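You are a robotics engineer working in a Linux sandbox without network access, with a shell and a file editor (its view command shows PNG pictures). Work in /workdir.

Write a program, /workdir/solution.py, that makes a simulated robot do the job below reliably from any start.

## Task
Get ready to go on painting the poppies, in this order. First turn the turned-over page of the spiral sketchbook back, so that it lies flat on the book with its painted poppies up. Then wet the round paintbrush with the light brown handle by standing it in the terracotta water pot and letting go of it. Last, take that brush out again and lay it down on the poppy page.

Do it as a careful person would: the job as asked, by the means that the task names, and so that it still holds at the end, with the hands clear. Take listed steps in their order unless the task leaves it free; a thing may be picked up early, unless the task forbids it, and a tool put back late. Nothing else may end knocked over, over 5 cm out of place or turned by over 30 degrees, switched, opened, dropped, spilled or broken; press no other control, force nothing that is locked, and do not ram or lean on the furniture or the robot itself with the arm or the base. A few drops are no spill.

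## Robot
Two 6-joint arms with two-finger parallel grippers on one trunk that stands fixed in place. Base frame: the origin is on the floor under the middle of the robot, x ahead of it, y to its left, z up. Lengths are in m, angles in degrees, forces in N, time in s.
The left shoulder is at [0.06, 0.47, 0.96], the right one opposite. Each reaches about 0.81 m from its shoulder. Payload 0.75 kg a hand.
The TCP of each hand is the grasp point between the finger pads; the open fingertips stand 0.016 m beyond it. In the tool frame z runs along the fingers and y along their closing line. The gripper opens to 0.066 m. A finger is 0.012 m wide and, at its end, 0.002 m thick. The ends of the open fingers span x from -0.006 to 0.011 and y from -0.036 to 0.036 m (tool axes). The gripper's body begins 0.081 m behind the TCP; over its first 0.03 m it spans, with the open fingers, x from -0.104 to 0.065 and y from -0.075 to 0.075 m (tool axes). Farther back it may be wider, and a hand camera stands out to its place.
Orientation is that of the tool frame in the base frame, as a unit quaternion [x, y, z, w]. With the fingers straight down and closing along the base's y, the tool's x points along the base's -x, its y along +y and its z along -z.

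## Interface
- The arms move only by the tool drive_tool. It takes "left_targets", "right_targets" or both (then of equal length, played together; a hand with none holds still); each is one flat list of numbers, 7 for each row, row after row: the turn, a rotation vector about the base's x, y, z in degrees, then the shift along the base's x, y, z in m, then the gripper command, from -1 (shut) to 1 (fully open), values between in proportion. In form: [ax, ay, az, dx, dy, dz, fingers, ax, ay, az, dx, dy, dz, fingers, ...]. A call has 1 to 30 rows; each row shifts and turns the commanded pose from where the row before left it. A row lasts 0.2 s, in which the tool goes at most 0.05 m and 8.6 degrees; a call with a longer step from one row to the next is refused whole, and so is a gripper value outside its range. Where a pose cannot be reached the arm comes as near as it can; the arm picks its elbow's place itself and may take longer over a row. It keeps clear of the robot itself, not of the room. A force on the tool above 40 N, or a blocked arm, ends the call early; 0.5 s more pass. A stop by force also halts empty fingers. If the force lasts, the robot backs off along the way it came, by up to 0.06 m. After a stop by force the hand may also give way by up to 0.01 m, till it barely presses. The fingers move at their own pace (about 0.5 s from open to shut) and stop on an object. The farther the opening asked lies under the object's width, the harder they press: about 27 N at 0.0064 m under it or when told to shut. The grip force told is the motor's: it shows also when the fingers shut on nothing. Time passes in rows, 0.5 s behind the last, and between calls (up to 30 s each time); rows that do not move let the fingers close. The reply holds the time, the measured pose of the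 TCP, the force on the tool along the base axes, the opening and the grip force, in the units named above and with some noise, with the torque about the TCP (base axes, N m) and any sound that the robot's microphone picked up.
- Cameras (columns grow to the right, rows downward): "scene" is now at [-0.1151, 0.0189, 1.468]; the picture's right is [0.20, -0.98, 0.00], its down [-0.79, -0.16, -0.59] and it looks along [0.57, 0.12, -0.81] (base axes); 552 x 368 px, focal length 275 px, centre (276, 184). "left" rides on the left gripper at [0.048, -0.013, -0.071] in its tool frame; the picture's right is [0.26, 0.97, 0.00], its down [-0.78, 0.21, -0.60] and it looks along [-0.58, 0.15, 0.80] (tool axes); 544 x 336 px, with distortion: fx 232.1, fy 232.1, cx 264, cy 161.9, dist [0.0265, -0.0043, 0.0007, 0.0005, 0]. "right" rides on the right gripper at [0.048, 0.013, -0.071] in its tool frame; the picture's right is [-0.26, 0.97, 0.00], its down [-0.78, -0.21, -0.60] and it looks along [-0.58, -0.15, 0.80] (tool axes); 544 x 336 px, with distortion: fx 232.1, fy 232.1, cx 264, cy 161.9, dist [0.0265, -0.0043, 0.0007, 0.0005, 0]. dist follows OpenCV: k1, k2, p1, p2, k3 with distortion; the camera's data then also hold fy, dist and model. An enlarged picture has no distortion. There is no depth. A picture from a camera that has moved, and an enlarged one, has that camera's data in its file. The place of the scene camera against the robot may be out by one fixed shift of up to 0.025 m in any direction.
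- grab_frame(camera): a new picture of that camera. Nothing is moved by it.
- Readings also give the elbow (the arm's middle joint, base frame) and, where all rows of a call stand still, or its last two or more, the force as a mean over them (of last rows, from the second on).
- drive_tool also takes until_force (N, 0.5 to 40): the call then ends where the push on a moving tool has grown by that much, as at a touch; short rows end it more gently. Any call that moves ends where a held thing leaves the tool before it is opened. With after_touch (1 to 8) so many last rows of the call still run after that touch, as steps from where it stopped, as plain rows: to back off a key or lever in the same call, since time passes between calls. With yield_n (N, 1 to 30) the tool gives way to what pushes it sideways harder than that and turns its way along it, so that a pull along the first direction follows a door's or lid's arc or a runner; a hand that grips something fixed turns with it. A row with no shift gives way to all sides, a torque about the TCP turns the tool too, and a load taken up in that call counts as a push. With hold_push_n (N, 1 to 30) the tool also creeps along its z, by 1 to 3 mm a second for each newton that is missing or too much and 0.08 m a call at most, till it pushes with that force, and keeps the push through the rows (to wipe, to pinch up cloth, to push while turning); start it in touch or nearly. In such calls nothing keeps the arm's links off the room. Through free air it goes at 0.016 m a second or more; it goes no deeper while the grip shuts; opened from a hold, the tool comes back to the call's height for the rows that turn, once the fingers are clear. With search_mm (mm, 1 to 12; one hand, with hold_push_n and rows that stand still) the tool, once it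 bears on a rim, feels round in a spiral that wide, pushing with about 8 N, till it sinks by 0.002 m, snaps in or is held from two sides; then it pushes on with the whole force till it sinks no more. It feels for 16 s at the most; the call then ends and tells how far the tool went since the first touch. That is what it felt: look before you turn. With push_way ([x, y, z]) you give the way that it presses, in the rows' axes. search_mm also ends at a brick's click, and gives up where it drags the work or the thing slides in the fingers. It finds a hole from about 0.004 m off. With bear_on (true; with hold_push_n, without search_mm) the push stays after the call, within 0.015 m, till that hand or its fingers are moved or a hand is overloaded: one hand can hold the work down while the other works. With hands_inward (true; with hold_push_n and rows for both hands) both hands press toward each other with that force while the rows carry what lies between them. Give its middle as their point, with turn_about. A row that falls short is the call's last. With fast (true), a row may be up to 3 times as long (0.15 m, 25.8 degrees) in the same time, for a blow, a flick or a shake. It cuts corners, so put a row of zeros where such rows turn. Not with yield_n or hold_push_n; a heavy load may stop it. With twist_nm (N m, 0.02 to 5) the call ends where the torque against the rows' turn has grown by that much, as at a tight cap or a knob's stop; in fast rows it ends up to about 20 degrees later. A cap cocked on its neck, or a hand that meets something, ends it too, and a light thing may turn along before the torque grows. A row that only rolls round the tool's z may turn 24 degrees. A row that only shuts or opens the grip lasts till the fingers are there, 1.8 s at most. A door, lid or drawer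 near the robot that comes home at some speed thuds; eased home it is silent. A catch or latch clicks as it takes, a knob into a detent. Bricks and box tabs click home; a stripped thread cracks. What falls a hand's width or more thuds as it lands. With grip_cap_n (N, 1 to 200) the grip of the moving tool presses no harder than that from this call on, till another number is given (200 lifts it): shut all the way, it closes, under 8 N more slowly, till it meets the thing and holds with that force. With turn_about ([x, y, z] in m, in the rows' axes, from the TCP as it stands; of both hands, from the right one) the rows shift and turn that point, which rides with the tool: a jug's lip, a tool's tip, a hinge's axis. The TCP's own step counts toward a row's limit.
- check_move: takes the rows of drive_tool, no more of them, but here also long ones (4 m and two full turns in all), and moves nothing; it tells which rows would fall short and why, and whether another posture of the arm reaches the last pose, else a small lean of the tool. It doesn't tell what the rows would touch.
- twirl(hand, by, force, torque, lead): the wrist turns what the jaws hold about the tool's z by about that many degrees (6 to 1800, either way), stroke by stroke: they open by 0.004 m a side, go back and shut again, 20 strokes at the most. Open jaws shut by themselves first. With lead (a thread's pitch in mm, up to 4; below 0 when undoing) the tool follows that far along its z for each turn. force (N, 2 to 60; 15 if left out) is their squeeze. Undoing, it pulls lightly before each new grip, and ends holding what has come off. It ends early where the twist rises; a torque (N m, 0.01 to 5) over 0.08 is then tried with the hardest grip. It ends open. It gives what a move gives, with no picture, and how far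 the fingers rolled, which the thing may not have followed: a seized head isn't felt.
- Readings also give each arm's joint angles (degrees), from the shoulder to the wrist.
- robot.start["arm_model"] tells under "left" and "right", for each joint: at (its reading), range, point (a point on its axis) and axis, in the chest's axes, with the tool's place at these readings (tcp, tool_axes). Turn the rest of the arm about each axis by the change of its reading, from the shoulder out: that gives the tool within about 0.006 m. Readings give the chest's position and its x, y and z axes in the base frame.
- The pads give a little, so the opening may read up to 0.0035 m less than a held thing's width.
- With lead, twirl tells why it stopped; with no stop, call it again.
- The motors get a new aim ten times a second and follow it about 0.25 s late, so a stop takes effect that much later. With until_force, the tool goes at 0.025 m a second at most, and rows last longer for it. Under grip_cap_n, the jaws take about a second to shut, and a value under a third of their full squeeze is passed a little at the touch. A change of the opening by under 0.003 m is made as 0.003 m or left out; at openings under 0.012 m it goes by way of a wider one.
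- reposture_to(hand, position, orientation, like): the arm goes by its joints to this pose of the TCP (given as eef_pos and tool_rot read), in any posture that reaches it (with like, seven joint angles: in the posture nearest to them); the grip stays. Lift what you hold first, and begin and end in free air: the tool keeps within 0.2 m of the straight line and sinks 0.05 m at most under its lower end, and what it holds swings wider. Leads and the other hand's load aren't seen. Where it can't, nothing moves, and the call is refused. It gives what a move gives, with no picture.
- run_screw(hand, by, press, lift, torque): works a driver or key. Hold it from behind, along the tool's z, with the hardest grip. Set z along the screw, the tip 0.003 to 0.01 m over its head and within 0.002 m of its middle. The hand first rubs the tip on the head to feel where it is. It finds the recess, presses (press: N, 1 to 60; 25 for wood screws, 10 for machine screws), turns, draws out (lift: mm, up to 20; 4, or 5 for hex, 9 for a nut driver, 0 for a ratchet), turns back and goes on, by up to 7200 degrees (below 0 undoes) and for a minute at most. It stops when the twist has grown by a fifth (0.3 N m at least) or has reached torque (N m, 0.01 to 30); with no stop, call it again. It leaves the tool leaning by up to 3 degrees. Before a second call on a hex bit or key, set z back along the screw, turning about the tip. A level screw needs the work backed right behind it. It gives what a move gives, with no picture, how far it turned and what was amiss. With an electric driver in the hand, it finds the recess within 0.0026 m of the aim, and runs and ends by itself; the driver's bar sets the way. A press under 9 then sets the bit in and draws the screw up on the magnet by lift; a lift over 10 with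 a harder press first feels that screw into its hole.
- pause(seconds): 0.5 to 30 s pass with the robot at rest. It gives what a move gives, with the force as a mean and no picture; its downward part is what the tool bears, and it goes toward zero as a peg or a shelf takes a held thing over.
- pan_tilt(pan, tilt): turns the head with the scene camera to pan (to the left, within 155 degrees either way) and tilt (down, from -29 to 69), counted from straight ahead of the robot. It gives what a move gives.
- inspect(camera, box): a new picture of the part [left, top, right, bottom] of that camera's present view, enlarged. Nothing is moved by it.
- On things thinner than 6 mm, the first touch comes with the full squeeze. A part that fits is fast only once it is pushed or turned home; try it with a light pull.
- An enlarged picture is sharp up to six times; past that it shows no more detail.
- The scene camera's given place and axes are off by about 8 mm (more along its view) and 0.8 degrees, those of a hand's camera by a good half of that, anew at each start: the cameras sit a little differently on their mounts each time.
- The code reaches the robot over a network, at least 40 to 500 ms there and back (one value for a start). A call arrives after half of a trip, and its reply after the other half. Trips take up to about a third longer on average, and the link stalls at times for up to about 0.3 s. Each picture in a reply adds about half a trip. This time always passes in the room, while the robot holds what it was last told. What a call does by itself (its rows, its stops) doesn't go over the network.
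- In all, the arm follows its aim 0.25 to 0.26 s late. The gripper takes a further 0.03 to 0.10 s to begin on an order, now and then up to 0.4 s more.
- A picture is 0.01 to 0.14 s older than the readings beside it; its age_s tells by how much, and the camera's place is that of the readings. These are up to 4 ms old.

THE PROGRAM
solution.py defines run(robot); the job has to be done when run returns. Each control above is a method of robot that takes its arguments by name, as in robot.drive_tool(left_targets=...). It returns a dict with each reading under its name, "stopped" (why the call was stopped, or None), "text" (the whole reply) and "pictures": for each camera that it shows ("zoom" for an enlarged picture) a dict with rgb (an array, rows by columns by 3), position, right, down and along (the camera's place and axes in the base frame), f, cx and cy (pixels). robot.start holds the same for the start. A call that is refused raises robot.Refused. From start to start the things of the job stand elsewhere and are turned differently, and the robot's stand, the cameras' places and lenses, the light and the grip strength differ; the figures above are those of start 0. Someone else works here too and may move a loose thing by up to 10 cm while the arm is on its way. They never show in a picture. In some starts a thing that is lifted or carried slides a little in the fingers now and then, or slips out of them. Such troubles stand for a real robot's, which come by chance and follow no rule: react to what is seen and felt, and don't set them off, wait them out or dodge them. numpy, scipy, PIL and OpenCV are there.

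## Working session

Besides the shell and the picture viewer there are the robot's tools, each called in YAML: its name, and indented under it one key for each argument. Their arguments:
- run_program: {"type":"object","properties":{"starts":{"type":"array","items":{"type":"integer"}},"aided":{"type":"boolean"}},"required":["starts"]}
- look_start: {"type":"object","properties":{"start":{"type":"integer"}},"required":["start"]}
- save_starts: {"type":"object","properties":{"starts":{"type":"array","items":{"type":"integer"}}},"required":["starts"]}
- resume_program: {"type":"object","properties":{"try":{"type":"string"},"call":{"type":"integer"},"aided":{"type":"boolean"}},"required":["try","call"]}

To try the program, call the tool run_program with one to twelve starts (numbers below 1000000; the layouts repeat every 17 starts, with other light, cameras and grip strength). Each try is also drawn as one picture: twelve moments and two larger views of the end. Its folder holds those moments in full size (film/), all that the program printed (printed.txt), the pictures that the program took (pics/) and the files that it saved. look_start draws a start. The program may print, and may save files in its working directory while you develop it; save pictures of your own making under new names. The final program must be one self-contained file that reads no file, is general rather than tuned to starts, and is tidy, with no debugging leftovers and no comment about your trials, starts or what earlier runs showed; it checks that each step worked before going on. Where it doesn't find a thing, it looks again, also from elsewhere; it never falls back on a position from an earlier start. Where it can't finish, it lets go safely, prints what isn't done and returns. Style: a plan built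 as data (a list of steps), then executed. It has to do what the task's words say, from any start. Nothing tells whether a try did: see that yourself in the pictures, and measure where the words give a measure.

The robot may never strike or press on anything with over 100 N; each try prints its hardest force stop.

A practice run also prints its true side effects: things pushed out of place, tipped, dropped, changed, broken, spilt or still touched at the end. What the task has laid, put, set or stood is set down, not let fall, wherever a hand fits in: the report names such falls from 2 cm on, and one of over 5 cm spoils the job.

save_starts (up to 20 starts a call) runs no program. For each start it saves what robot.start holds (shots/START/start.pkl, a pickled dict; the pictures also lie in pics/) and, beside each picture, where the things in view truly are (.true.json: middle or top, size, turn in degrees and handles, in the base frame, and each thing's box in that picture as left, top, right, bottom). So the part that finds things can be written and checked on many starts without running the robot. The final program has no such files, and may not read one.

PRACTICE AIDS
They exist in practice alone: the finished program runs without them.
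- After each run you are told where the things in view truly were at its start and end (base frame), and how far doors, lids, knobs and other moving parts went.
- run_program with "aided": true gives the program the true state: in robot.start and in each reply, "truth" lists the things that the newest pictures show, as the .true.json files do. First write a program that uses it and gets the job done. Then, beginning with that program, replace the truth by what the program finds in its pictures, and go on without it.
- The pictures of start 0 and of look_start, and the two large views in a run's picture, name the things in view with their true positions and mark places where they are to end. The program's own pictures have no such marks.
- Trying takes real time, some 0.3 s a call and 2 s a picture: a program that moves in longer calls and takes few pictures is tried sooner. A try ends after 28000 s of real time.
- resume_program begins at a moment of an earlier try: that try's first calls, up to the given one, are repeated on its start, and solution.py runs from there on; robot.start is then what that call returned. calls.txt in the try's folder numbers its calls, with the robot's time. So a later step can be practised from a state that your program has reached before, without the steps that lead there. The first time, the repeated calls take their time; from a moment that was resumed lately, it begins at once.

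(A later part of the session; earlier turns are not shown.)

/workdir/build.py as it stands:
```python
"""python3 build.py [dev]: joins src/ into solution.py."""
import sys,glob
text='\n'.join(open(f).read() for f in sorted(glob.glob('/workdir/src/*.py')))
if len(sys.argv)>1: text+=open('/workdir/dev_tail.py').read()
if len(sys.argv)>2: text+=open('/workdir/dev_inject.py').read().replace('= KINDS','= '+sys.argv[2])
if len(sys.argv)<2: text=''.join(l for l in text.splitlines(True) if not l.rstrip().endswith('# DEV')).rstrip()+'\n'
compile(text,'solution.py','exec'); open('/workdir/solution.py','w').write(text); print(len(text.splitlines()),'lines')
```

```bash
cd /workdir; sed -n 800,1180p solution.py
```

```text
    """The tip of the bristles, and the way from there along the handle."""

    LENGTH, RADIUS = 0.164, 0.0035
    BANDS = [Band(0.005, 0.016, 0.0026, (-2.0, 0.0, -0.2), (-0.65, 0.8, 0.1)),  # bristles, dry or wet
             Band(0.020, 0.041, 0.0029, (-1.6, 0.35, 0.04), (-0.2, 1.1, 0.22)),  # ferrule, dull or glinting
             Band(0.045, 0.108, 0.0033, (-1.2, 0.48, -0.02), (-0.35, 1.1, 0.09)),  # handle
             Band(0.113, 0.146, 0.0024, (-0.5, 0.0, -0.01), (0.1, 0.13, 0.02)),  # its white band
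             Band(0.151, 0.162, 0.0017, (-1.0, 0.38, -0.02), (-0.35, 0.9, 0.07))]  # its end

    def at(self, distance):
        return self.tip + np.multiply.outer(distance, self.way)

    @property
    def middle(self):
        return self.at(self.LENGTH / 2)

    @property
    def points(self):
        return self.at(np.linspace(0, self.LENGTH, 12))

    def in_tool(self, pose):
        return Brush((self.tip - pose[0]) @ pose[1], self.way @ pose[1])

    def in_base(self, pose):
        return Brush(pose[0] + pose[1] @ self.tip, pose[1] @ self.way)

    @classmethod
    def lying(cls, middle, angle):
        return cls(middle - cls.LENGTH / 2 * heading(angle), heading(angle))


def contrast(a, b):
    difference = (a - b) * np.float32([0.6, 1.0, 2.0])
    return np.sqrt((difference * difference).sum(-1))


def likeness(tone, band):
    return ramp(contrast(tone, np.clip(tone, np.float32(band.low), np.float32(band.high))), 0.2, 0)


def brush_score(view, tips, ways, hidden=0.0):
    """How well the view bears out each of many brushes, but for a hidden length from the tip."""
    def scores(distances, band):
        line = tips[:, None] + distances[:, None] * ways[:, None]
        left, inner_left, inner_right, right = (view.sample(line + offset * across) for offset in (
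            -band.radius - 0.0018, -0.35 * band.radius, 0.35 * band.radius, band.radius + 0.0018))
        inner = (inner_left + inner_right) / 2
        like, edges = likeness(inner, band), np.minimum(contrast(left, inner_left), contrast(right, inner_right))
        return like * edges / (edges + 0.15) - 0.3 * (1 - like) * ramp(inner[..., 0], -1.6, -1.2)

    sights = tips + Brush.LENGTH / 2 * ways - view.pos
    across, total = view.across(tips[:, None], ways[:, None]), 0
    for band in Brush.BANDS:
        start = max(band.start, hidden)
        if start < band.end:
            distances = np.linspace(start, band.end, 2 + int((band.end - start) / 0.005))
            total += scores(distances, band).mean(1) * np.clip(band.end - start, 0.025, 0.045) / Brush.LENGTH
    for beyond, band in ((-0.003, Brush.BANDS[0]), (Brush.LENGTH + 0.003, Brush.BANDS[-1])):
        total -= 0.08 * np.maximum(scores(np.array([beyond]), band)[:, 0], 0)
    aslant = np.linalg.norm(np.cross(sights, ways), axis=1) / np.linalg.norm(sights, axis=1)
    return total * ramp(aslant, 0.1, 0.5)


def fit_lying(views, brush, spread):
    """A brush that lies level, near the given one and at its height, and its score."""
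    def brushes(tries):
        ways = heading(tries[:, 2])
        return np.column_stack([tries[:, :2], np.full(len(tries), middle[2])]) - Brush.LENGTH / 2 * ways, ways

    middle = brush.middle
    best, score = climb(lambda tries: sum(brush_score(view, *brushes(tries)) for view in views),
                        [*middle[:2], bearing(brush.way)], [spread, spread, 600 * spread], count=600)
    return Brush(*(part[0] for part in brushes(best[None]))), score


def find_lying(overhead, height):
    """The likeliest brush lying at about that height, and its score; edges of bulky things count less."""
    def rate(turned):
        ratings = [0, 0]
        for band, layer in zip(bands, cv2.split(turned)):
            stripe = layer - np.maximum(moved(layer, down=0.006), moved(layer, down=-0.006))
            gain = box_mean(stripe + 0.2 * layer, band.end - band.start) * np.clip(band.end - band.start, 0.025, 0.045)
            for side in (0, 1):
                ratings[side] += moved(gain, right=(1 - 2 * side) * (band.start + band.end - Brush.LENGTH) / 2)
        return ratings

    bands = Brush.BANDS[:4]
    layers = cv2.merge([np.float32(likeness(overhead.tone, band)) for band in bands])
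    fits = [fit_lying([overhead], Brush.lying(place, angle), 0.002)
            for place, angle in best_strokes(overhead, layers, rate, height, 5)]
    fits = [(brush, score * (1 - overhead.hidden(brush.points) / 2)) for brush, score in fits]
    return max(fits, key=itemgetter(1))


def fit_standing(views, pot):
    """The brush with its tip on the pot's floor and its handle against the rim, and its score."""
    def brushes(tries):
        tips = pot.foot + tries[:, :3] + Pot.FLOOR * UP
        rims = pot.foot + Pot.HEIGHT * UP + heading(tries[:, 3]) * (Pot.MOUTH - 0.002 + tries[:, 4:])
        return tips, (rims - tips) / np.linalg.norm(rims - tips, axis=1, keepdims=True)

    def score(tries):
        doubt = (tries[:, 2] ** 2 + tries[:, 4] ** 2) * 400 + 4 * np.maximum(np.hypot(*tries[:, :2].T) - 0.04, 0)
        return sum(brush_score(view, *brushes(tries), hidden=0.07) for view in views) - doubt

    floor = np.arange(-0.04, 0.041, 0.005)
    tries = np.array([[x, y, 0, angle, 0] for x, y in product(floor, floor) if np.hypot(x, y) < 0.041
                      for angle in range(0, 360, 3)])
    best, score = max((climb(score, start, [0.003, 0.003, 0.002, 2, 0.002]) for start in tries[np.argsort(-score(tries))[:4]]),
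                      key=itemgetter(1))
    return Brush(*(part[0] for part in brushes(best[None]))), score


def fit_held(views, pose, hold):
    """The brush in the tool frame: as given, unless the views clearly show that it has slid or turned."""
    def holds(tries):
        ways = cos(tries[:, :1]) * hold.way + sin(tries[:, :1]) * square
        return pinch + tries[:, 2:3] * square + tries[:, 3:] * [0, 1, 0] - (distance + tries[:, 1:2]) * ways, ways

    def score(tries):
        tips, ways = holds(tries)
        doubt = 0.0008 * np.abs(tries[:, 0]) + 1.2 * np.abs(tries[:, 1]) + 800 * (tries[:, 2:] ** 2).sum(1)
        return sum(brush_score(view, pose[0] + tips @ pose[1].T, ways @ pose[1].T) for view in views) - doubt

    distance, square = (FINGERTIP - 0.005 * UP - hold.tip) @ hold.way, cross([0, 1, 0], hold.way)
    pinch = hold.at(distance)
    tries = np.array([[turn, slide, 0, 0] for turn in np.arange(-80, 81, 1.0) for slide in np.arange(-0.04, 0.041, 0.004)])
    _, as_given = climb(score, np.zeros(4), [0, 0, 0.002, 0.002], rounds=5)
    best, changed = climb(score, tries[score(tries).argmax()], [1.0, 0.003, 0.002, 0.002])
    return Brush(*(part[0] for part in holds(best[None]))) if changed > max(as_given + 0.1, 0.3) else hold


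# ---------------------------------------------------------------- choosing poses

FINGERTIP = np.array([0.0045, 0.0, 0.016])  # the middle between the fingers' ends, in the tool frame
NARROW, WIDE = 0.022, 0.03  # the fingers' openings for a lying brush and for a standing one
HANDLE = 0.135  # from the brush's tip to where it is held for the pot
RAISED = 115.0  # the page's turn at which the right hand takes it over from the left
PLATE_FRONT, PLATE_TOP = 0.18, 0.84  # of the plate on which the robot's arms stand


def box_points(xs, ys, zs, step=0.02):
    return list(product(*(np.linspace(low, high, 1 + int(np.ceil((high - low) / step))) for low, high in (xs, ys, zs))))


# The hand behind its fingers, in the tool frame: rail, camera, motor, camera bracket, wrist.
PALM = np.array(box_points((-0.02, 0.02), (-0.077, 0.077), (-0.095, -0.069))
                + box_points((0.04, 0.065), (0.0, 0.026), (-0.09, -0.067))
                + box_points((-0.04, 0.03), (-0.027, 0.027), (-0.14, -0.095), 0.03)
                + box_points((-0.113, -0.06), (-0.023, 0.023), (-0.13, -0.085), 0.027)
                + box_points((-0.035, 0.035), (-0.035, 0.035), (-0.22, -0.16), 0.035))


@cache
def finger_points(width):
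    """The corners of the tapering fingers' cross-sections, in the tool frame."""
    return np.array([[x, side * (width / 2 + y), FINGERTIP[2] - back]
                     for back in np.arange(0, 0.062, 0.01) for side in (-1, 1)
                     for x in (-0.001 - 0.43 * back, 0.01 + 0.34 * back) for y in (0, 0.002 + 0.43 * back)])


def carried(poses, points):
    """Points of the tool frame in the base frame, for each of the poses."""
    return np.array([pos for pos, _ in poses])[:, None] + points @ np.array([rot.T for _, rot in poses])


def nearness(a, b):
    """1 for equal poses, and 0 from 0.05 m apart; a turn counts by what it does 0.1 m from the TCP."""
    return max(1 - (norm(a[0] - b[0]) + 0.07 * np.linalg.norm(a[1] - b[1])) / 0.05, 0)


def lowest(pose, points):
    return pose[0][2] + (points @ pose[1][2]).min()


def pose_with(point, place, rot):
    """The pose of that orientation that brings a point of the tool frame to a place."""
    return place - rot @ point, rot


def axes_from(z, y):
    """The axes with that z, and a y as near to the given one as it can be."""
    y = unit(y - (y @ z) * z)
    return np.column_stack([cross(y, z), y, z])


def holding(hold, brush, swing):
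    """The pose that has the held brush in that place, the hand swung round it from above by swing."""
    rot = spin(brush.way * swing) @ axes_from(brush.way, -UP) @ axes_from(hold.way, UP).T
    return pose_with(hold.tip, brush.tip, rot)


def hold_at(distance, tilt, side, depth):
    """A brush between the fingers, that far from their ends, as seen from the tool frame.

    It is held at a distance from its tip, with the fingers tilted toward the bristles, and
    those on the camera's side (1) or the other (-1).
    """
    way = -np.array([side * cos(tilt), 0, sin(tilt)])
    return Brush(FINGERTIP - depth * UP - distance * way, way)


Option = namedtuple("Option", "merit poses")


class Room:
    """The table with the book and the pot on it, and the other things as far as they show."""

    def __init__(self, overhead, table_end, book, pot):
        self.overhead, self.table, self.table_end, self.book, self.pot = overhead, overhead.height, table_end, book, pot
        others = (overhead.things & ~book.covers(overhead.points, 0.015)).astype(np.uint8)
        outline, ways = pot_outline(overhead, pot.foot)
        cv2.fillConvexPoly(others, overhead.project(pot.foot + outline + 0.012 * ways).astype(np.int32), 0)
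        self.others = cv2.dilate(others, disk(0.003)).astype(np.float32)

    def surface(self, point):
        return self.table + (Book.TOP if self.book.covers(point) else 0.0)

    def gap(self, points):
        plate = np.maximum(points[..., 0] - PLATE_FRONT, points[..., 2] - PLATE_TOP)
        return min(gaps.min() for gaps in (points[..., 2] - self.table, plate,
                                           self.pot.distance(points), self.book.distance(points)))

    def bare(self, points):
        """Which of these points on the table have nothing on them."""
        return ((lookup(self.others, self.overhead.project(points), 1) < 0.5) & (points[..., 1] > self.table_end)
                & (self.pot.distance(points) > 0.005) & ~self.book.covers(points, 0.005))

    def hits(self, points):
        """How many points may be inside other things: all the way down from them hides the table."""
        points = points[points[..., 2] < self.table + 0.18]
        if not len(points):
            return 0
        plumb = points - np.multiply.outer([0, 1 / 3, 2 / 3, 1], (points[:, 2:] - self.table) * UP)
        return int((lookup(self.others, self.overhead.project(plumb)).min(0) > 0.5).sum())

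    def usable(self, arm, options, width, caution=0.6):
        """The better options that the arm can carry out clear of the pot, the book and the table's end, the best first.

        Other things in the way count against an option, and starting where the arm is counts for it.
        """
        rated, here, best = [], arm.pose, -np.inf
        for merit, poses in sorted(options, key=lambda option: -option.merit):
            if merit + 6 < best:
                break
            ease = arm.ease(poses)
            if ease < 0:
                continue
            palm, fingers = carried(poses, PALM), carried(poses, finger_points(width))
            beside_book = self.book.distance(fingers[fingers[..., 2] < self.table + Book.TOP / 2]).min(initial=1)
            gap = min(self.gap(palm), palm[..., 1].min() - self.table_end, self.pot.distance(fingers).min(), beside_book)
            if gap < 0.004:
                continue
            merit += ease + 2 * min(gap / 0.018, 1) - caution * np.sqrt(self.hits(np.concatenate([palm, fingers], 1)))
            merit += 3 * nearness(here, poses[0]) - sum(nearness(pose, poses[0]) for pose in arm.shunned)
            rated.append(Option(merit, poses))
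            best = max(best, merit)
        return sorted(rated, key=lambda option: -option.merit)


def page_lifts(book):
    """Ways to put the shut fingers under the page's free edge and to raise it."""
    for along, slew in product((0, 0.03, 0.06, -0.03), (0, -15, 15)):
        rot = tool(book.yaw + slew, 60)
        under, *arc = (pose_with(FINGERTIP, book.point(0.18, along, angle) + below * book.outward(angle + 90), rot)
                       for angle, below in zip(np.linspace(book.angle, RAISED, 6), (0.04, 0.025, 0.015, 0.01, 0.005, 0.005)))
        yield Option(-abs(slew) / 30 - 10 * abs(along), [shifted(under, -0.07 * rot[:, 2]), under, *arc])


def page_sweeps(book):
    """Ways to take the raised page's near edge between the open fingers and bring it down to the book."""
    fingers = finger_points(FULL_OPENING)
    for slew, tilt, reach in product((-35, -25, -15, -5, 10), (30, 38), (0.14, 0.12, 0.1)):
        poses = []
        for share in np.linspace(0, 1, 13):
            angle = book.angle * (1 - share)
            way = cos(tilt) * heading(bearing(book.along) + slew * share) - sin(tilt) * UP
            rot = axes_from(way, -book.outward(angle + 20 * share + 90))
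            overlap = 0.021 + FULL_OPENING / 2 * abs(rot[:, 1] @ book.along)
            place = book.point(0.178 + (reach - 0.178) * share, overlap - Book.LENGTH / 2, angle)
            pose = pose_with(FINGERTIP, place, rot)
            poses.append(shifted(pose, max(book.point(0, 0)[2] + 0.007 - lowest(pose, fingers), 0) * UP))
        merit = 20 * reach - abs(slew + 12) / 25 - (tilt - 30) / 10
        yield Option(merit, [shifted(poses[0], -0.07 * poses[0][1][:, 2]), *poses, shifted(poses[-1], -0.037 * book.along)])


def from_above(pose, surface):
    """A pose over the place, and the pose in which the fingertips meet the surface there."""
    down = shifted(pose, (surface - lowest(pose, finger_points(0.012))) * UP)
    return [shifted(down, 0.085 * UP), down]


def lying_grasps(brush):
    """Any way to take a lying brush; upright and near its middle is best."""
    for distance, tilt, swing, side in product(np.arange(0.03, 0.15, 0.022), range(-45, 46, 9),
                                               (0, -6, 6, -12, 12), (1, -1)):
        merit = -abs(tilt) / 45 - (swing / 10) ** 2 - 8 * abs(distance - 0.075)
        pose = holding(hold_at(distance, tilt, side, 0.005), brush, swing)
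        yield Option(merit, from_above(pose, brush.tip[2] - Brush.RADIUS))


def handle_grasps(brush, tilts=(20, 14, 26), swings=(0, -5, 5)):
    """The ways to take a lying brush that let it be stood in the pot."""
    for tilt, swing in product(tilts, swings):
        pose = holding(hold_at(HANDLE, tilt, 1, 0.005), brush, swing)
        yield Option(-abs(tilt - 20) / 20 - (swing / 7) ** 2, from_above(pose, brush.tip[2] - Brush.RADIUS))


def table_spots(arm, room, near):
    """Brushes that would lie on the bare table before the arm; near a place and in view is best."""
    places = np.array([[*(arm.kin.shoulder[:2] + shift), room.table + Brush.RADIUS]
                       for shift in product(np.arange(0.25, 0.71, 0.025), np.arange(-0.1, 0.41, 0.025))])
    for angle in range(0, 360, 15):
        zone = [along * heading(angle) + aside * heading(angle + 90)
                for along, aside in product(np.linspace(-0.097, 0.097, 12), (-0.025, 0, 0.025))]
        for middle in places[room.bare(places[:, None] + zone).all(1)]:
            spot = Brush.lying(middle, angle)
            yield -3 * norm(middle - near) - 2 * room.overhead.hidden(spot.points), spot


def page_spots(book):
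    """Brushes that would lie well within the page; the farther from its edges the better."""
    for out, along, angle in product((0.11, 0.13), (0, -0.025, -0.05), range(0, 360, 15)):
        spot = Brush.lying(book.point(out, along) + Brush.RADIUS * UP, angle)
        merit = sum(book.covers(spot.points, -margin).all() for margin in (0.035, 0.045, 0.055, 0.065)) / 2
        if book.covers(spot.points, -0.025).all():
            yield merit, spot


def ready_spots(arm, room, near):
    """Spots for the brush, the best first: those in which its handle could be taken, then those on the way there.

    The page is used only where the table has no room.
    """
    spots = [*table_spots(arm, room, near), *((merit - 12, spot) for merit, spot in page_spots(room.book))]
    ready = [(merit + grasp.merit, spot) for merit, spot in spots
             for grasp in room.usable(arm, handle_grasps(spot, (20,), (0,)), NARROW)]
    goal = max(ready or spots, key=itemgetter(0))[1]
    halfway = [(-20 - 20 * norm(spot.middle - goal.middle) - abs(wrap(bearing(spot.way) - bearing(goal.way))) / 10, spot)
               for _, spot in spots]
    return sorted(ready + halfway, key=itemgetter(0), reverse=True)


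def grasps_toward(arm, room, brush, spots):
    """Ways to take the lying brush with which it can be laid in one of the spots."""
    grasps, best = room.usable(arm, lying_grasps(brush), NARROW), -np.inf
    for (merit, spot), grasp in product(spots, grasps):
        if merit + grasp.merit + 3 > best:
            turn = spin(UP * (bearing(spot.way) - bearing(brush.way)))
            poses = [(spot.tip + turn @ (pos - brush.tip), turn @ rot) for pos, rot in grasp.poses]
            for option in room.usable(arm, [Option(merit + grasp.merit, poses)], NARROW):
                best = max(best, option.merit)
                yield Option(option.merit, grasp.poses)


def dips(pot, hold, eye):
    """Ways to bring the held brush down into the pot and to lean it against the rim."""
    off_centre, above_floor, off_rim = 0.028, 0.004, 0.006
    depth = Pot.HEIGHT - Pot.FLOOR - above_floor
    lean = np.degrees(np.arctan2(off_centre + Pot.MOUTH - off_rim, depth))
    for angle, swing in product(range(0, 360, 15), (0, -20, 20, -40, 40)):
        tip = pot.foot + (Pot.FLOOR + above_floor) * UP - off_centre * heading(angle)
        low = [holding(hold, Brush(tip, sin(tilt) * heading(angle) + cos(tilt) * UP), swing) for tilt in (12, lean)]
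        merit = abs(sin(angle - bearing(pot.foot - eye))) - abs(swing) / 40
        yield Option(merit, [shifted(low[0], (depth + 0.03) * low[0][1] @ hold.way), *low])


def standing_grasps(brush, pot):
    """Ways to take the brush that leans in the pot, lift it off the floor and draw it out through the middle."""
    lean, out = np.degrees(np.arccos(brush.way[2])), pot.foot + (Pot.HEIGHT + 0.03) * UP
    for distance, tilt, swing, side, righting in product((HANDLE, HANDLE + 0.01), (20, 10, 30, 0, -15),
                                                         range(-90, 91, 15), (1, -1), (0, 15)):
        hold = hold_at(distance, tilt, side, 0.0075)
        pose = holding(hold, brush, swing)
        drawn = Brush(out, sin(lean - righting) * heading(bearing(brush.way)) + cos(lean - righting) * UP)
        merit = -abs(tilt - 20) / 20 - abs(swing) / 45 - 40 * (distance - HANDLE) - 0.5 * (side < 0) - righting / 50
        yield Option(merit, [shifted(pose, -0.05 * pose[1][:, 2]), pose,
                             shifted(pose, 0.035 * unit(brush.way + UP)), holding(hold, drawn, swing)])


def layings(hold, spots):
```

```bash
cd /workdir; sed -n 1180,1581p solution.py
```

```text
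def layings(hold, spots):
    """Ways to lay the held brush down in one of the spots, as low as the fingers allow."""
    for (merit, spot), swing in product(spots, (0, -10, 10, -20, 20)):
        pose = holding(hold, spot, swing)
        rise = max(spot.tip[2] - Brush.RADIUS - lowest(pose, finger_points(0.012)), 0)
        yield Option(merit - abs(swing) / 20, [shifted(pose, (rise + 0.07) * UP), shifted(pose, rise * UP)])


# ---------------------------------------------------------------- the job

AREA = (0.2, 1.15), (-0.75, 0.45)  # the part of the room that is searched
REST = {"left": (np.array([0.28, 0.48, 1.12]), tool()), "right": (np.array([0.24, -0.5, 1.12]), tool())}
# The heights of the following poses count from the table.
# Where the hand waits with the brush: over the table, but out of the scene camera's way.
ASIDE = np.array([0.52, -0.45, 0.22]), tool(0, 10, 0)
# Where the hand camera sees much of the table.
LOOKOUTS = [(np.array(place), tool(*turns)) for place, turns in (
    ([0.42, -0.42, 0.25], (0, 0, 0)), ([0.58, -0.36, 0.21], (-15, 20, 0)), ([0.55, -0.33, 0.2], (0, 15, -60)),
    ([0.62, -0.22, 0.19], (55, 35, -120)), ([0.47, -0.22, 0.19], (0, 5, 80)), ([0.48, -0.15, 0.21], (-20, 25, 0)))]


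class Job:
    """What is known of the room, the steps of the job, and the looks that tell whether they worked."""

    def __init__(self, robot):
        self.left, self.arm = Arm(robot, "left"), Arm(robot, "right")
        self.eyes = Eyes(robot, self.arm)
        self.table = self.room = None
        self.table_end = None  # how far to the right the table is known to reach; a wall may stand beyond
        self.choice = None  # the arm that was last given poses to go through, and the first of those
        self.brush = None  # where it was last seen, while it is not in the hand
        self.hold = None  # the brush in the tool frame, while it is in the hand
        self.placed = False  # the brush was set down where it is, and did not slip out of the hand
        self.wetted = False
        self.out_of_view = self.up_to_date = False

    # -- what holds so far

    def hands_away(self):
        return self.out_of_view

    def calibrated(self):
        return self.eyes.errors.any()

    def things_found(self):
        return self.up_to_date

    def page_raised(self):
        return self.room is not None and self.room.book.angle < RAISED + 10

    def page_flat(self):
        return self.room is not None and self.room.book.angle == 0

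    def standing(self):
        return self.brush is not None and self.brush.way[2] > 0.5

    def brush_ready(self):
        if self.wetted or self.standing():
            return True
        if self.hold:
            return bool(self.room.usable(self.arm, self.dips(), WIDE))
        return self.brush is not None and bool(self.room.usable(self.arm, handle_grasps(self.brush), NARROW))

    def brush_taken(self):
        return self.wetted or (self.hold is not None and self.brush_ready())

    def brush_wetted(self):
        return self.wetted

    def brush_taken_out(self):
        return self.brush_laid() or (self.wetted and self.hold is not None)

    def brush_laid(self):
        return (self.wetted and self.placed and self.page_flat() and not self.standing()
                and self.room.book.covers(self.brush.points, -0.005).all())

    # -- moving

    def go(self, pose, arm=None, height=0.1):
        """Travel to a pose, at least that high over the table and clear of all that is known."""
        arm = arm or self.arm
        body = np.vstack([PALM, finger_points(FULL_OPENING), *([self.hold.points] if self.hold and arm is self.arm else [])])

        def clear(poses):
            swept = carried(poses, body)
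            if swept[..., 2].min() < self.table + height:
                return False
            if self.standing() and np.linalg.norm(swept[..., None, :] - self.brush.points, axis=-1).min() < 0.025:
                return False
            return not self.room or (self.room.gap(swept) > 0.03 and not self.room.hits(swept - 0.015 * UP))

        arm.travel(pose, clear)

    def go_aside(self):
        self.go(shifted(ASIDE, self.table * UP) if self.hold else REST["right"], height=0.14)

    def best(self, options, width, what, arm=None, **settings):
        usable = self.room.usable(arm or self.arm, options, width, **settings)
        if not usable:
            raise Trouble(f"the arm finds no way to {what}")
        self.choice = arm or self.arm, usable[0].poses[0]
        return usable[0].poses

    def approach(self, plan, looks, arm=None):
        """Go to where the planned poses begin, look from there, and plan anew until the plan stays."""
        arm, poses = arm or self.arm, plan()
        for rounds_left in (3, 2, 1, 0):
            self.go(poses[0], arm)
            arm.settle(poses[0], within=0.004)
            if rounds_left:
                for look in looks:
                    look()
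                poses = plan()
            if nearness(arm.pose, poses[0]) > 0.5:
                return poses
        raise Trouble("the arm does not get to its place")

    def note_trouble(self):
        """Have everything looked at anew, and another way preferred to the one that was last chosen."""
        if self.choice:
            arm, pose = self.choice
            arm.shunned.append(pose)
        self.choice, self.out_of_view, self.up_to_date = None, False, False

    # -- looking

    def overhead_of(self, view, centre, radius):
        return Overhead([view], [(middle - radius, middle + radius) for middle in centre[:2]], self.table)

    def overheads(self):
        """Views of the whole table: the scene camera's, then the hand camera's from here and there."""
        self.go_aside()
        yield Overhead(self.eyes.scene_tiles(AREA, self.table), AREA, self.table)
        for pose in LOOKOUTS:
            self.go(shifted(pose, self.table * UP), height=0.14)
            yield Overhead([self.eyes.hand()], AREA, self.table)

    def look_over_table(self):
        """Find the book, the pot and the brush anew, with the hand out of the way."""
        if not self.hold:
            self.arm.open_to(FULL_OPENING)
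        whole = book = pot = None
        for overhead in self.overheads():
            whole, book, pot = whole or overhead, book or find_book(overhead), pot or find_pot(overhead)
            if book and pot:
                self.room = Room(whole, self.table_end, book, pot)
                if self.feel_brush() or self.find_brush(overhead, overhead is whole):
                    self.up_to_date = True
                    return
        raise Trouble(f"the {'brush' if book and pot else 'pot' if book else 'sketchbook'} is not to be seen")

    def find_brush(self, overhead, from_scene):
        """Whether the brush shows, lying anywhere in the overhead view or standing in the pot."""
        lying, lying_score = find_lying(overhead, self.table + Brush.RADIUS)
        view = self.eyes.scene(self.room.pot.foot + Pot.HEIGHT * UP, 0.12) if from_scene else self.eyes.hand()
        standing, standing_score = fit_standing([view], self.room.pot)
        if standing_score - 0.25 > max(lying_score - 0.35, 0):
            self.note_brush(standing)
        elif lying_score > 0.35:
            height = self.room.surface(lying.middle) + Brush.RADIUS
            lying = Brush.lying(overhead.on_plane(overhead.project(lying.middle), height), bearing(lying.way))
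            self.note_brush(fit_lying([overhead], lying, 0.002)[0])
        else:
            return False
        return True

    def note_brush(self, brush):
        self.brush = brush
        self.wetted = self.wetted or (self.placed and self.standing())

    def look_at_book(self):
        """See whether the book has been moved, unless the arm hides it."""
        middle = self.room.book.point(0.05 if self.room.book.angle else 0.11, 0)
        book = find_book(self.overhead_of(self.eyes.scene(middle, 0.28), middle, 0.4), self.room.book.angle)
        self.room.book = book or self.room.book

    def look_at_pot(self):
        """See whether the pot has been moved; tells whether it shows."""
        middle = self.room.pot.foot + 0.08 * UP
        pot = (find_pot(self.overhead_of(self.eyes.scene(middle, 0.17), middle, 0.3))
               or find_pot(self.overhead_of(self.eyes.hand(), middle, 0.3)))
        if pot and norm(pot.foot - self.room.pot.foot) > 0.008:
            self.room.pot = pot
        return pot is not None

    def need_pot(self):
        if not self.look_at_pot():
            raise Trouble("the pot is not where it was")

    def look_at_brush(self):
        self.look_at_pot()
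        views = [self.eyes.hand(), self.eyes.scene(self.brush.at(0.1), 0.1)]
        brush, score = fit_standing(views, self.room.pot) if self.standing() else fit_lying(views, self.brush, 0.006)
        if score < 0.3:
            raise Trouble("the brush is not where it was")
        self.note_brush(brush)

    def feel_brush(self):
        """Whether the brush is (still) between the fingers."""
        if not 0.0008 < self.arm.width < 0.012:
            self.hold = None
        return self.hold is not None

    def need_brush(self):
        if not self.feel_brush():
            raise Trouble("the brush is not in the hand")

    def look_at_hold(self):
        self.need_brush()
        views = [self.eyes.hand(), self.eyes.scene(self.hold.in_base(self.arm.pose).middle, 0.11)]
        self.hold = fit_held(views, self.arm.pose, self.hold)

    # -- handling the brush

    def pinch(self):
        """Shut the fingers on the brush, which brings it into the plane between them."""
        self.arm.open_to(0.0)
        seen = self.brush.in_tool(self.arm.pose)
        self.brush, self.hold, self.placed = None, Brush(seen.tip * [1, 0, 1], unit(seen.way * [1, 0, 1])), False
        self.need_brush()

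    def let_go(self, width):
        self.need_brush()
        self.brush, self.hold, self.placed = self.hold.in_base(self.arm.pose), None, True
        self.arm.open_to(width)

    def pick_up(self, grasps):
        """Take the lying brush with the best of the grasps that are offered for it."""
        self.arm.open_to(FULL_OPENING)
        hover, down = self.approach(lambda: self.best(grasps(self.brush), NARROW, "take the brush"), [self.look_at_brush])
        self.arm.open_to(NARROW)
        self.arm.touch_down(down)
        self.pinch()
        self.arm.follow([hover], step=0.012)

    def draw_out(self):
        """Take the brush that stands in the pot out of it."""
        _, grasp, *out = self.approach(
            lambda: self.best(standing_grasps(self.brush, self.room.pot), WIDE, "take the brush"), [self.look_at_brush])
        self.arm.open_to(WIDE)
        self.arm.follow([grasp], step=0.012)
        self.arm.settle(grasp)
        self.pinch()
        self.arm.follow(out, step=0.01)

    def put_down(self, spots):
        """Lay the held brush down in the best of the spots that are offered."""
        hover, down = self.approach(lambda: self.best(layings(self.hold, spots()), NARROW, "lay the brush down"),
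                                    [self.look_at_hold, self.look_at_book, self.look_at_pot])
        self.arm.touch_down(down)
        self.let_go(NARROW)
        middle = self.brush.middle
        self.brush = Brush.lying(np.r_[middle[:2], self.room.surface(middle) + Brush.RADIUS], bearing(self.brush.way))
        self.arm.follow([hover], step=0.012)
        self.arm.open_to(FULL_OPENING)

    def dips(self):
        return dips(self.room.pot, self.hold, self.eyes.wide.pos)

    # -- the steps

    def make_way(self):
        """Back the hands off whatever they are at, and take them out of the scene camera's view."""
        if self.room:
            if not self.feel_brush() and self.arm.width < NARROW:
                self.arm.open_to(NARROW)
            for arm in (self.arm, self.left):
                back = shifted(arm.pose, 0.09 * UP if self.hold and arm is self.arm else -0.06 * arm.pose[1][:, 2])
                if arm.pose[0][2] < self.table + 0.22 and arm.ease([back]) >= 0:
                    arm.follow([back])
            self.go_aside()
            self.go(REST["left"], self.left)
        self.left.park(REST["left"])
        self.arm.park(self.arm.kin.forward(self.arm.joints) if self.hold else REST["right"])
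        self.out_of_view = True

    def survey(self):
        """Measure the table's height and the errors of the arm and the cameras."""
        for pan, tilt, self.table in ((-8, 45, 0.75), (0, 40, 0.8), (-15, 50, 0.7)):
            self.go_aside()
            self.eyes.aim_head(pan, tilt)
            overhead = Overhead(self.eyes.scene_tiles(AREA, self.table), AREA, self.table)
            book = find_book(overhead)
            if book is None:
                continue
            beside = overhead.points - book.hinge
            marks = Marks(overhead, (np.abs(beside @ book.along) < 0.2) & (beside @ heading(book.yaw) < 0.25))
            sightings = []
            for pose in LOOKOUTS:
                self.go(shifted(pose, self.table * UP), height=0.15)
                self.arm.wait(0.5)
                view = self.eyes.hand()
                found = marks.locate(view)
                if found:
                    sightings.append(Sighting(view, self.arm.joints, self.arm.reading, *found))
            height = self.eyes.calibrate(sightings, self.table) if len(sightings) >= 4 else None
            if height:
                self.table = height
                self.table_end = np.percentile(np.vstack([sighting.marks for sighting in sightings])[:, 1], 2)
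                return
        raise Trouble("the cameras do not agree on the table")

    def raise_page(self):
        self.left.open_to(0.0)
        _, under, *arc = self.approach(
            lambda: self.best(page_lifts(self.room.book), 0.0, "raise the page", self.left, caution=0),
            [self.look_at_book], self.left)
        self.left.follow([under, *arc], step=0.015)
        self.left.settle(arc[-1])
        self.room.book = self.room.book._replace(angle=RAISED)

    def lower_page(self):
        hover, astride, *sweep, away = self.best(page_sweeps(self.room.book), FULL_OPENING, "turn the page", caution=0)
        self.go(hover)
        self.arm.settle(hover, within=0.004)
        self.arm.follow([astride])
        self.arm.follow(sweep[:-2], step=0.015)
        self.arm.follow([shifted(sweep[-1], 0.006 * UP)], step=0.01)
        self.arm.settle(sweep[-1])
        self.arm.follow([away], step=0.004)
        self.room.book = self.room.book._replace(angle=0.0)
        self.arm.follow([shifted(away, 0.05 * UP - 0.02 * self.room.book.along)])
        self.go(REST["left"], self.left)

    def ready_brush(self):
        """Lay the brush down in a place where its handle can be taken."""
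        spots = ready_spots(self.arm, self.room, self.arm.pose[0] if self.hold else self.brush.middle)
        if not self.hold:
            self.pick_up(lambda brush: grasps_toward(self.arm, self.room, brush, spots))
        self.put_down(lambda: spots)

    def take_by_handle(self):
        self.draw_out() if self.standing() else self.pick_up(handle_grasps)

    def stand_brush(self):
        over, inside, leaning = self.approach(
            lambda: self.best(self.dips(), WIDE, "put the brush in the pot"), [self.look_at_hold, self.need_pot])
        self.arm.follow([over, shifted(inside, 0.012 * UP), shifted(leaning, 0.006 * UP)], step=0.012)
        self.arm.settle(leaning)
        foot = self.room.pot.foot
        self.look_at_pot()
        if norm(self.room.pot.foot - foot) > 0.015:
            raise Trouble("the pot has moved")
        self.let_go(WIDE)
        self.arm.follow([shifted(leaning, -0.05 * leaning[1][:, 2])], step=0.012)
        self.arm.open_to(FULL_OPENING)
        self.arm.wait(2.0)

    def take_out(self):
        self.draw_out() if self.standing() else self.pick_up(lying_grasps)

    def lay_on_page(self):
        self.put_down(lambda: page_spots(self.room.book))

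    def give_up(self):
        """Get the hands clear, having laid the brush on the bare table if it is in the hand."""
        self.make_way()
        if self.hold:
            spots = list(table_spots(self.arm, self.room, self.arm.pose[0]))
            self.put_down(lambda: spots)
            self.go_aside()


# What is done, how its outcome is looked at, and what must hold after it.
Step = namedtuple("Step", "name act look done")

PLAN = [
    Step("move the hands out of the view", Job.make_way, None, Job.hands_away),
    Step("bring the cameras into line with the arm", Job.survey, None, Job.calibrated),
    Step("find the sketchbook, the pot and the brush", None, Job.look_over_table, Job.things_found),
    Step("raise the poppy page with the left hand", Job.raise_page, Job.look_at_book, Job.page_raised),
    Step("bring the page down with the right hand", Job.lower_page, Job.look_over_table, Job.page_flat),
    Step("lay the brush ready to be taken by its handle", Job.ready_brush, Job.look_at_brush, Job.brush_ready),
    Step("take the brush by its handle", Job.take_by_handle, Job.look_at_hold, Job.brush_taken),
    Step("stand the brush in the pot and let go of it", Job.stand_brush, Job.look_at_brush, Job.brush_wetted),
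    Step("take the brush out again", Job.take_out, Job.look_at_hold, Job.brush_taken_out),
    Step("lay the brush on the poppy page", Job.lay_on_page, Job.look_over_table, Job.brush_laid),
]
ATTEMPTS = 10


def run(robot):
    """Go through the plan; after trouble, look at the table anew and go on with what is not done."""
    job = Job(robot)
    for _ in range(ATTEMPTS):
        try:
            for step in PLAN:
                if not step.done(job):
                    for part in filter(None, (step.act, step.look)):
                        part(job)
                    if not step.done(job):
                        raise Trouble("it did not work")
            print("Done: the page is turned back, and the wetted brush lies on it.")
            return
        except (Trouble, robot.Refused) as trouble:
            print(f"Could not {step.name}: {trouble}")
            job.note_trouble()
    print("Not done: " + "; ".join(step.name for step in PLAN[3:] if not step.done(job)))
    try:
        job.give_up()
    except (Trouble, robot.Refused) as trouble:
        print(f"Could not get the hands clear: {trouble}")
```

```bash
cd /workdir; python3 build.py dev; cat dev_tail.py; cat brief.py
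```

```text
1682 lines

# ---------------------------------------------------------------- development recorder
import pickle, traceback, time as _time
np.set_printoptions(precision=1, suppress=True, linewidth=220)
_LOG, _REC, _NOW = [], [], {"t": 0.0, "truth": None, "n": 0}
def _log(*a):
    _LOG.append("%6.1f #%-3d " % (_NOW["t"], _NOW["n"]) + " ".join("%.4f" % x if isinstance(x, float) else str(x) for x in a))
DEV["log"] = _log
def _pack(x):
    if isinstance(x, View):
        d = {k: v for k, v in x.__dict__.items() if k not in ("tone", "things", "points", "rgb")}
        return ("View", type(x).__name__, d, cv2.imencode(".png", np.clip(x.rgb, 0, 255).astype(np.uint8))[1])
    if isinstance(x, (Brush, Book, Pot)): return ("nt", type(x).__name__, tuple(x))
    if isinstance(x, list): return [_pack(i) for i in x]
    if isinstance(x, tuple): return ("tuple", [_pack(i) for i in x])
    return x
def _say(r):
    if isinstance(r, Brush): return "mid %s az %.1f el %.1f" % (r.middle * 1000, bearing(r.way), np.degrees(np.arcsin(r.way[2])))
    if isinstance(r, Book): return "hinge %s yaw %.1f ang %.1f %s" % (r.hinge * 1000, r.yaw, r.angle, DEV.get("book"))
    if isinstance(r, Pot): return "foot %s %s" % (r.foot * 1000, DEV.get("pot"))
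    if isinstance(r, list): return _say(r[0]) + " rivals " + str([round(x[1], 3) for x in r[1:3]])
    if isinstance(r, tuple): return "%s score %.3f" % (_say(r[0]), r[1])
    return "%s %s %s" % (r, DEV.get("book"), DEV.get("pot"))
_DEPTH = [0]
def _wrap(name):
    f = globals()[name]
    def g(*a):
        _DEPTH[0] += 1
        try: r = f(*a)
        finally: _DEPTH[0] -= 1
        if not _DEPTH[0]:
            _REC.append((name, _NOW["t"], _pack(list(a)), _pack(r), _NOW["truth"]))
            _log(name, "[%d]" % (len(_REC) - 1), _say(r), "score %.3f given %.3f %s" % (DEV["held"][2], DEV["held"][1], DEV["held"][0] * [1, 1000, 1000, 1000]) if name == "fit_held" else "rivals %s" % [float(x) for x in DEV["rivals"]] if name == "find_lying" else "")
        return r
    globals()[name] = g
for _n in ("find_book", "find_pot", "find_lying", "fit_lying", "fit_standing", "fit_held"): _wrap(_n)
class _Robot:
    def __init__(self, robot): self._r = robot; self.start = robot.start; self.Refused = robot.Refused; self._last = {}
    def __getattr__(self, name):
        f = getattr(self._r, name)
        def g(**k):
            r = f(**k); _NOW["n"] += 1
            _NOW["t"] = r.get("clock", _NOW["t"])
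            if r.get("truth"):
                _NOW["truth"] = {t["name"]: t for t in r["truth"] if t["name"] in ("poppy page", "round paintbrush", "terracotta water pot", "sketchbook")}
                for n, t in _NOW["truth"].items():
                    s = "%s %s %s %s" % (t["centre"], t.get("yaw"), t.get("tilt"), t.get("now", ""))
                    if self._last.get(n) != s: self._last[n] = s; _log("    TRUTH", n, s)
            if "heard" in r.get("text", ""): _log("    HEARD", r["text"][r["text"].index("heard"):][:60].split("\n")[0])
            if name == "drive_tool":
                odd = [l for l in r.get("text", "").split("\n") if not l.startswith(("clock", "left_", "right_", "chest", "head", "truth", "heard", "left joints", "right joints"))]
                if odd: _log("    TEXT", str(odd)[:400])
                self._last["odd"] = odd
            if r.get("stopped"): _log("    STOPPED", r["stopped"])
            return r
        return g
def _after(cls, name, say):
    f = getattr(cls, name)
    def g(self, *a, **k):
        r = f(self, *a, **k); _log(" ", self.side[0], name, say(self, *a)); return r
    setattr(cls, name, g)
_after(Arm, "open_to", lambda s, w: "%.0f -> %.1f" % (w * 1000, s.width * 1000))
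_after(Arm, "settle", lambda s, p: "miss %s turn %.1f lead %s q %s" % ((p[0] - s.pose[0]) * 1000, norm(spin_between(p[1], s.pose[1])), s.lead, s.joints.round()))
_after(Arm, "follow", lambda s, p: "miss %s w %.1f F %s" % ((p[-1][0] - s.pose[0]) * 1000, s.width * 1000, s.force))
_LAG = []
_play0 = Arm._play
def _play1(self, aims, *a, **k):
    before = self.aim, self.reading, self.joints
    aims = list(aims)
    try: return _play0(self, aims, *a, **k)
    finally: _LAG.append((self.side, _NOW["t"], before, aims, self.reading, self.joints, self.force, self.width))
Arm._play = _play1
_cal0 = Eyes.calibrate
def _cal1(self, sightings, height):
    _REC.append(("calibrate", _NOW["t"], _pack([self.wide, [tuple(s) for s in sightings], height]), None, _NOW["truth"]))
    return _cal0(self, sightings, height)
Eyes.calibrate = _cal1
_run, _print = run, print
def print(*a): _log("PRINT", *a); _print(*a)
def run(robot):
    try: _run(_Robot(robot))
    except BaseException: _log(traceback.format_exc()); raise
    finally:
        open("log.txt", "w").write("\n".join(_LOG) + "\n"); pickle.dump(_REC, open("rec.pkl", "wb"))
        pickle.dump(({k: v for k, v in robot.start.items() if k != "pictures"}, _LAG), open("lag.pkl", "wb"))
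"""python3 brief.py NNN: one line a start, with the troubles and the lowest scores."""
import sys,glob,re
for d in sorted(glob.glob(f'/workdir/runs/{sys.argv[1]}_start*'),key=lambda d:int(d.split('start')[-1])):
    try: L=open(d+'/log.txt').read().split('\n')
    except FileNotFoundError: print(d,'no log'); continue
    def sc(name): return [float(m.group(1)) for l in L if name+' [' in l for m in [re.search(r'score (-?[\d.]+)',l)] if m]
    s=int(d.split('start')[-1])
    print(s,'L%d'%(s%17),'misfit',[l.split()[3] for l in L if ' misfit ' in l],'find',[(float(re.search(r'score (\S+)',l).group(1)),float(re.search(r'rivals \[(-?[\d.]+)',l).group(1))) for l in L if 'find_lying' in l],'stand',[x for x in sc('fit_standing') if x>0.12],'held',sc('fit_held'),'w',[l.split()[-1] for l in L if 'r open_to 0' in l])
    for l in L:
        if ('PRINT' in l and 'Done' not in l) or 'STOPPED' in l or 'Traceback' in l or ('TEXT' in l and not l.rstrip().endswith(" N']")): print('     ',l[:200])
```

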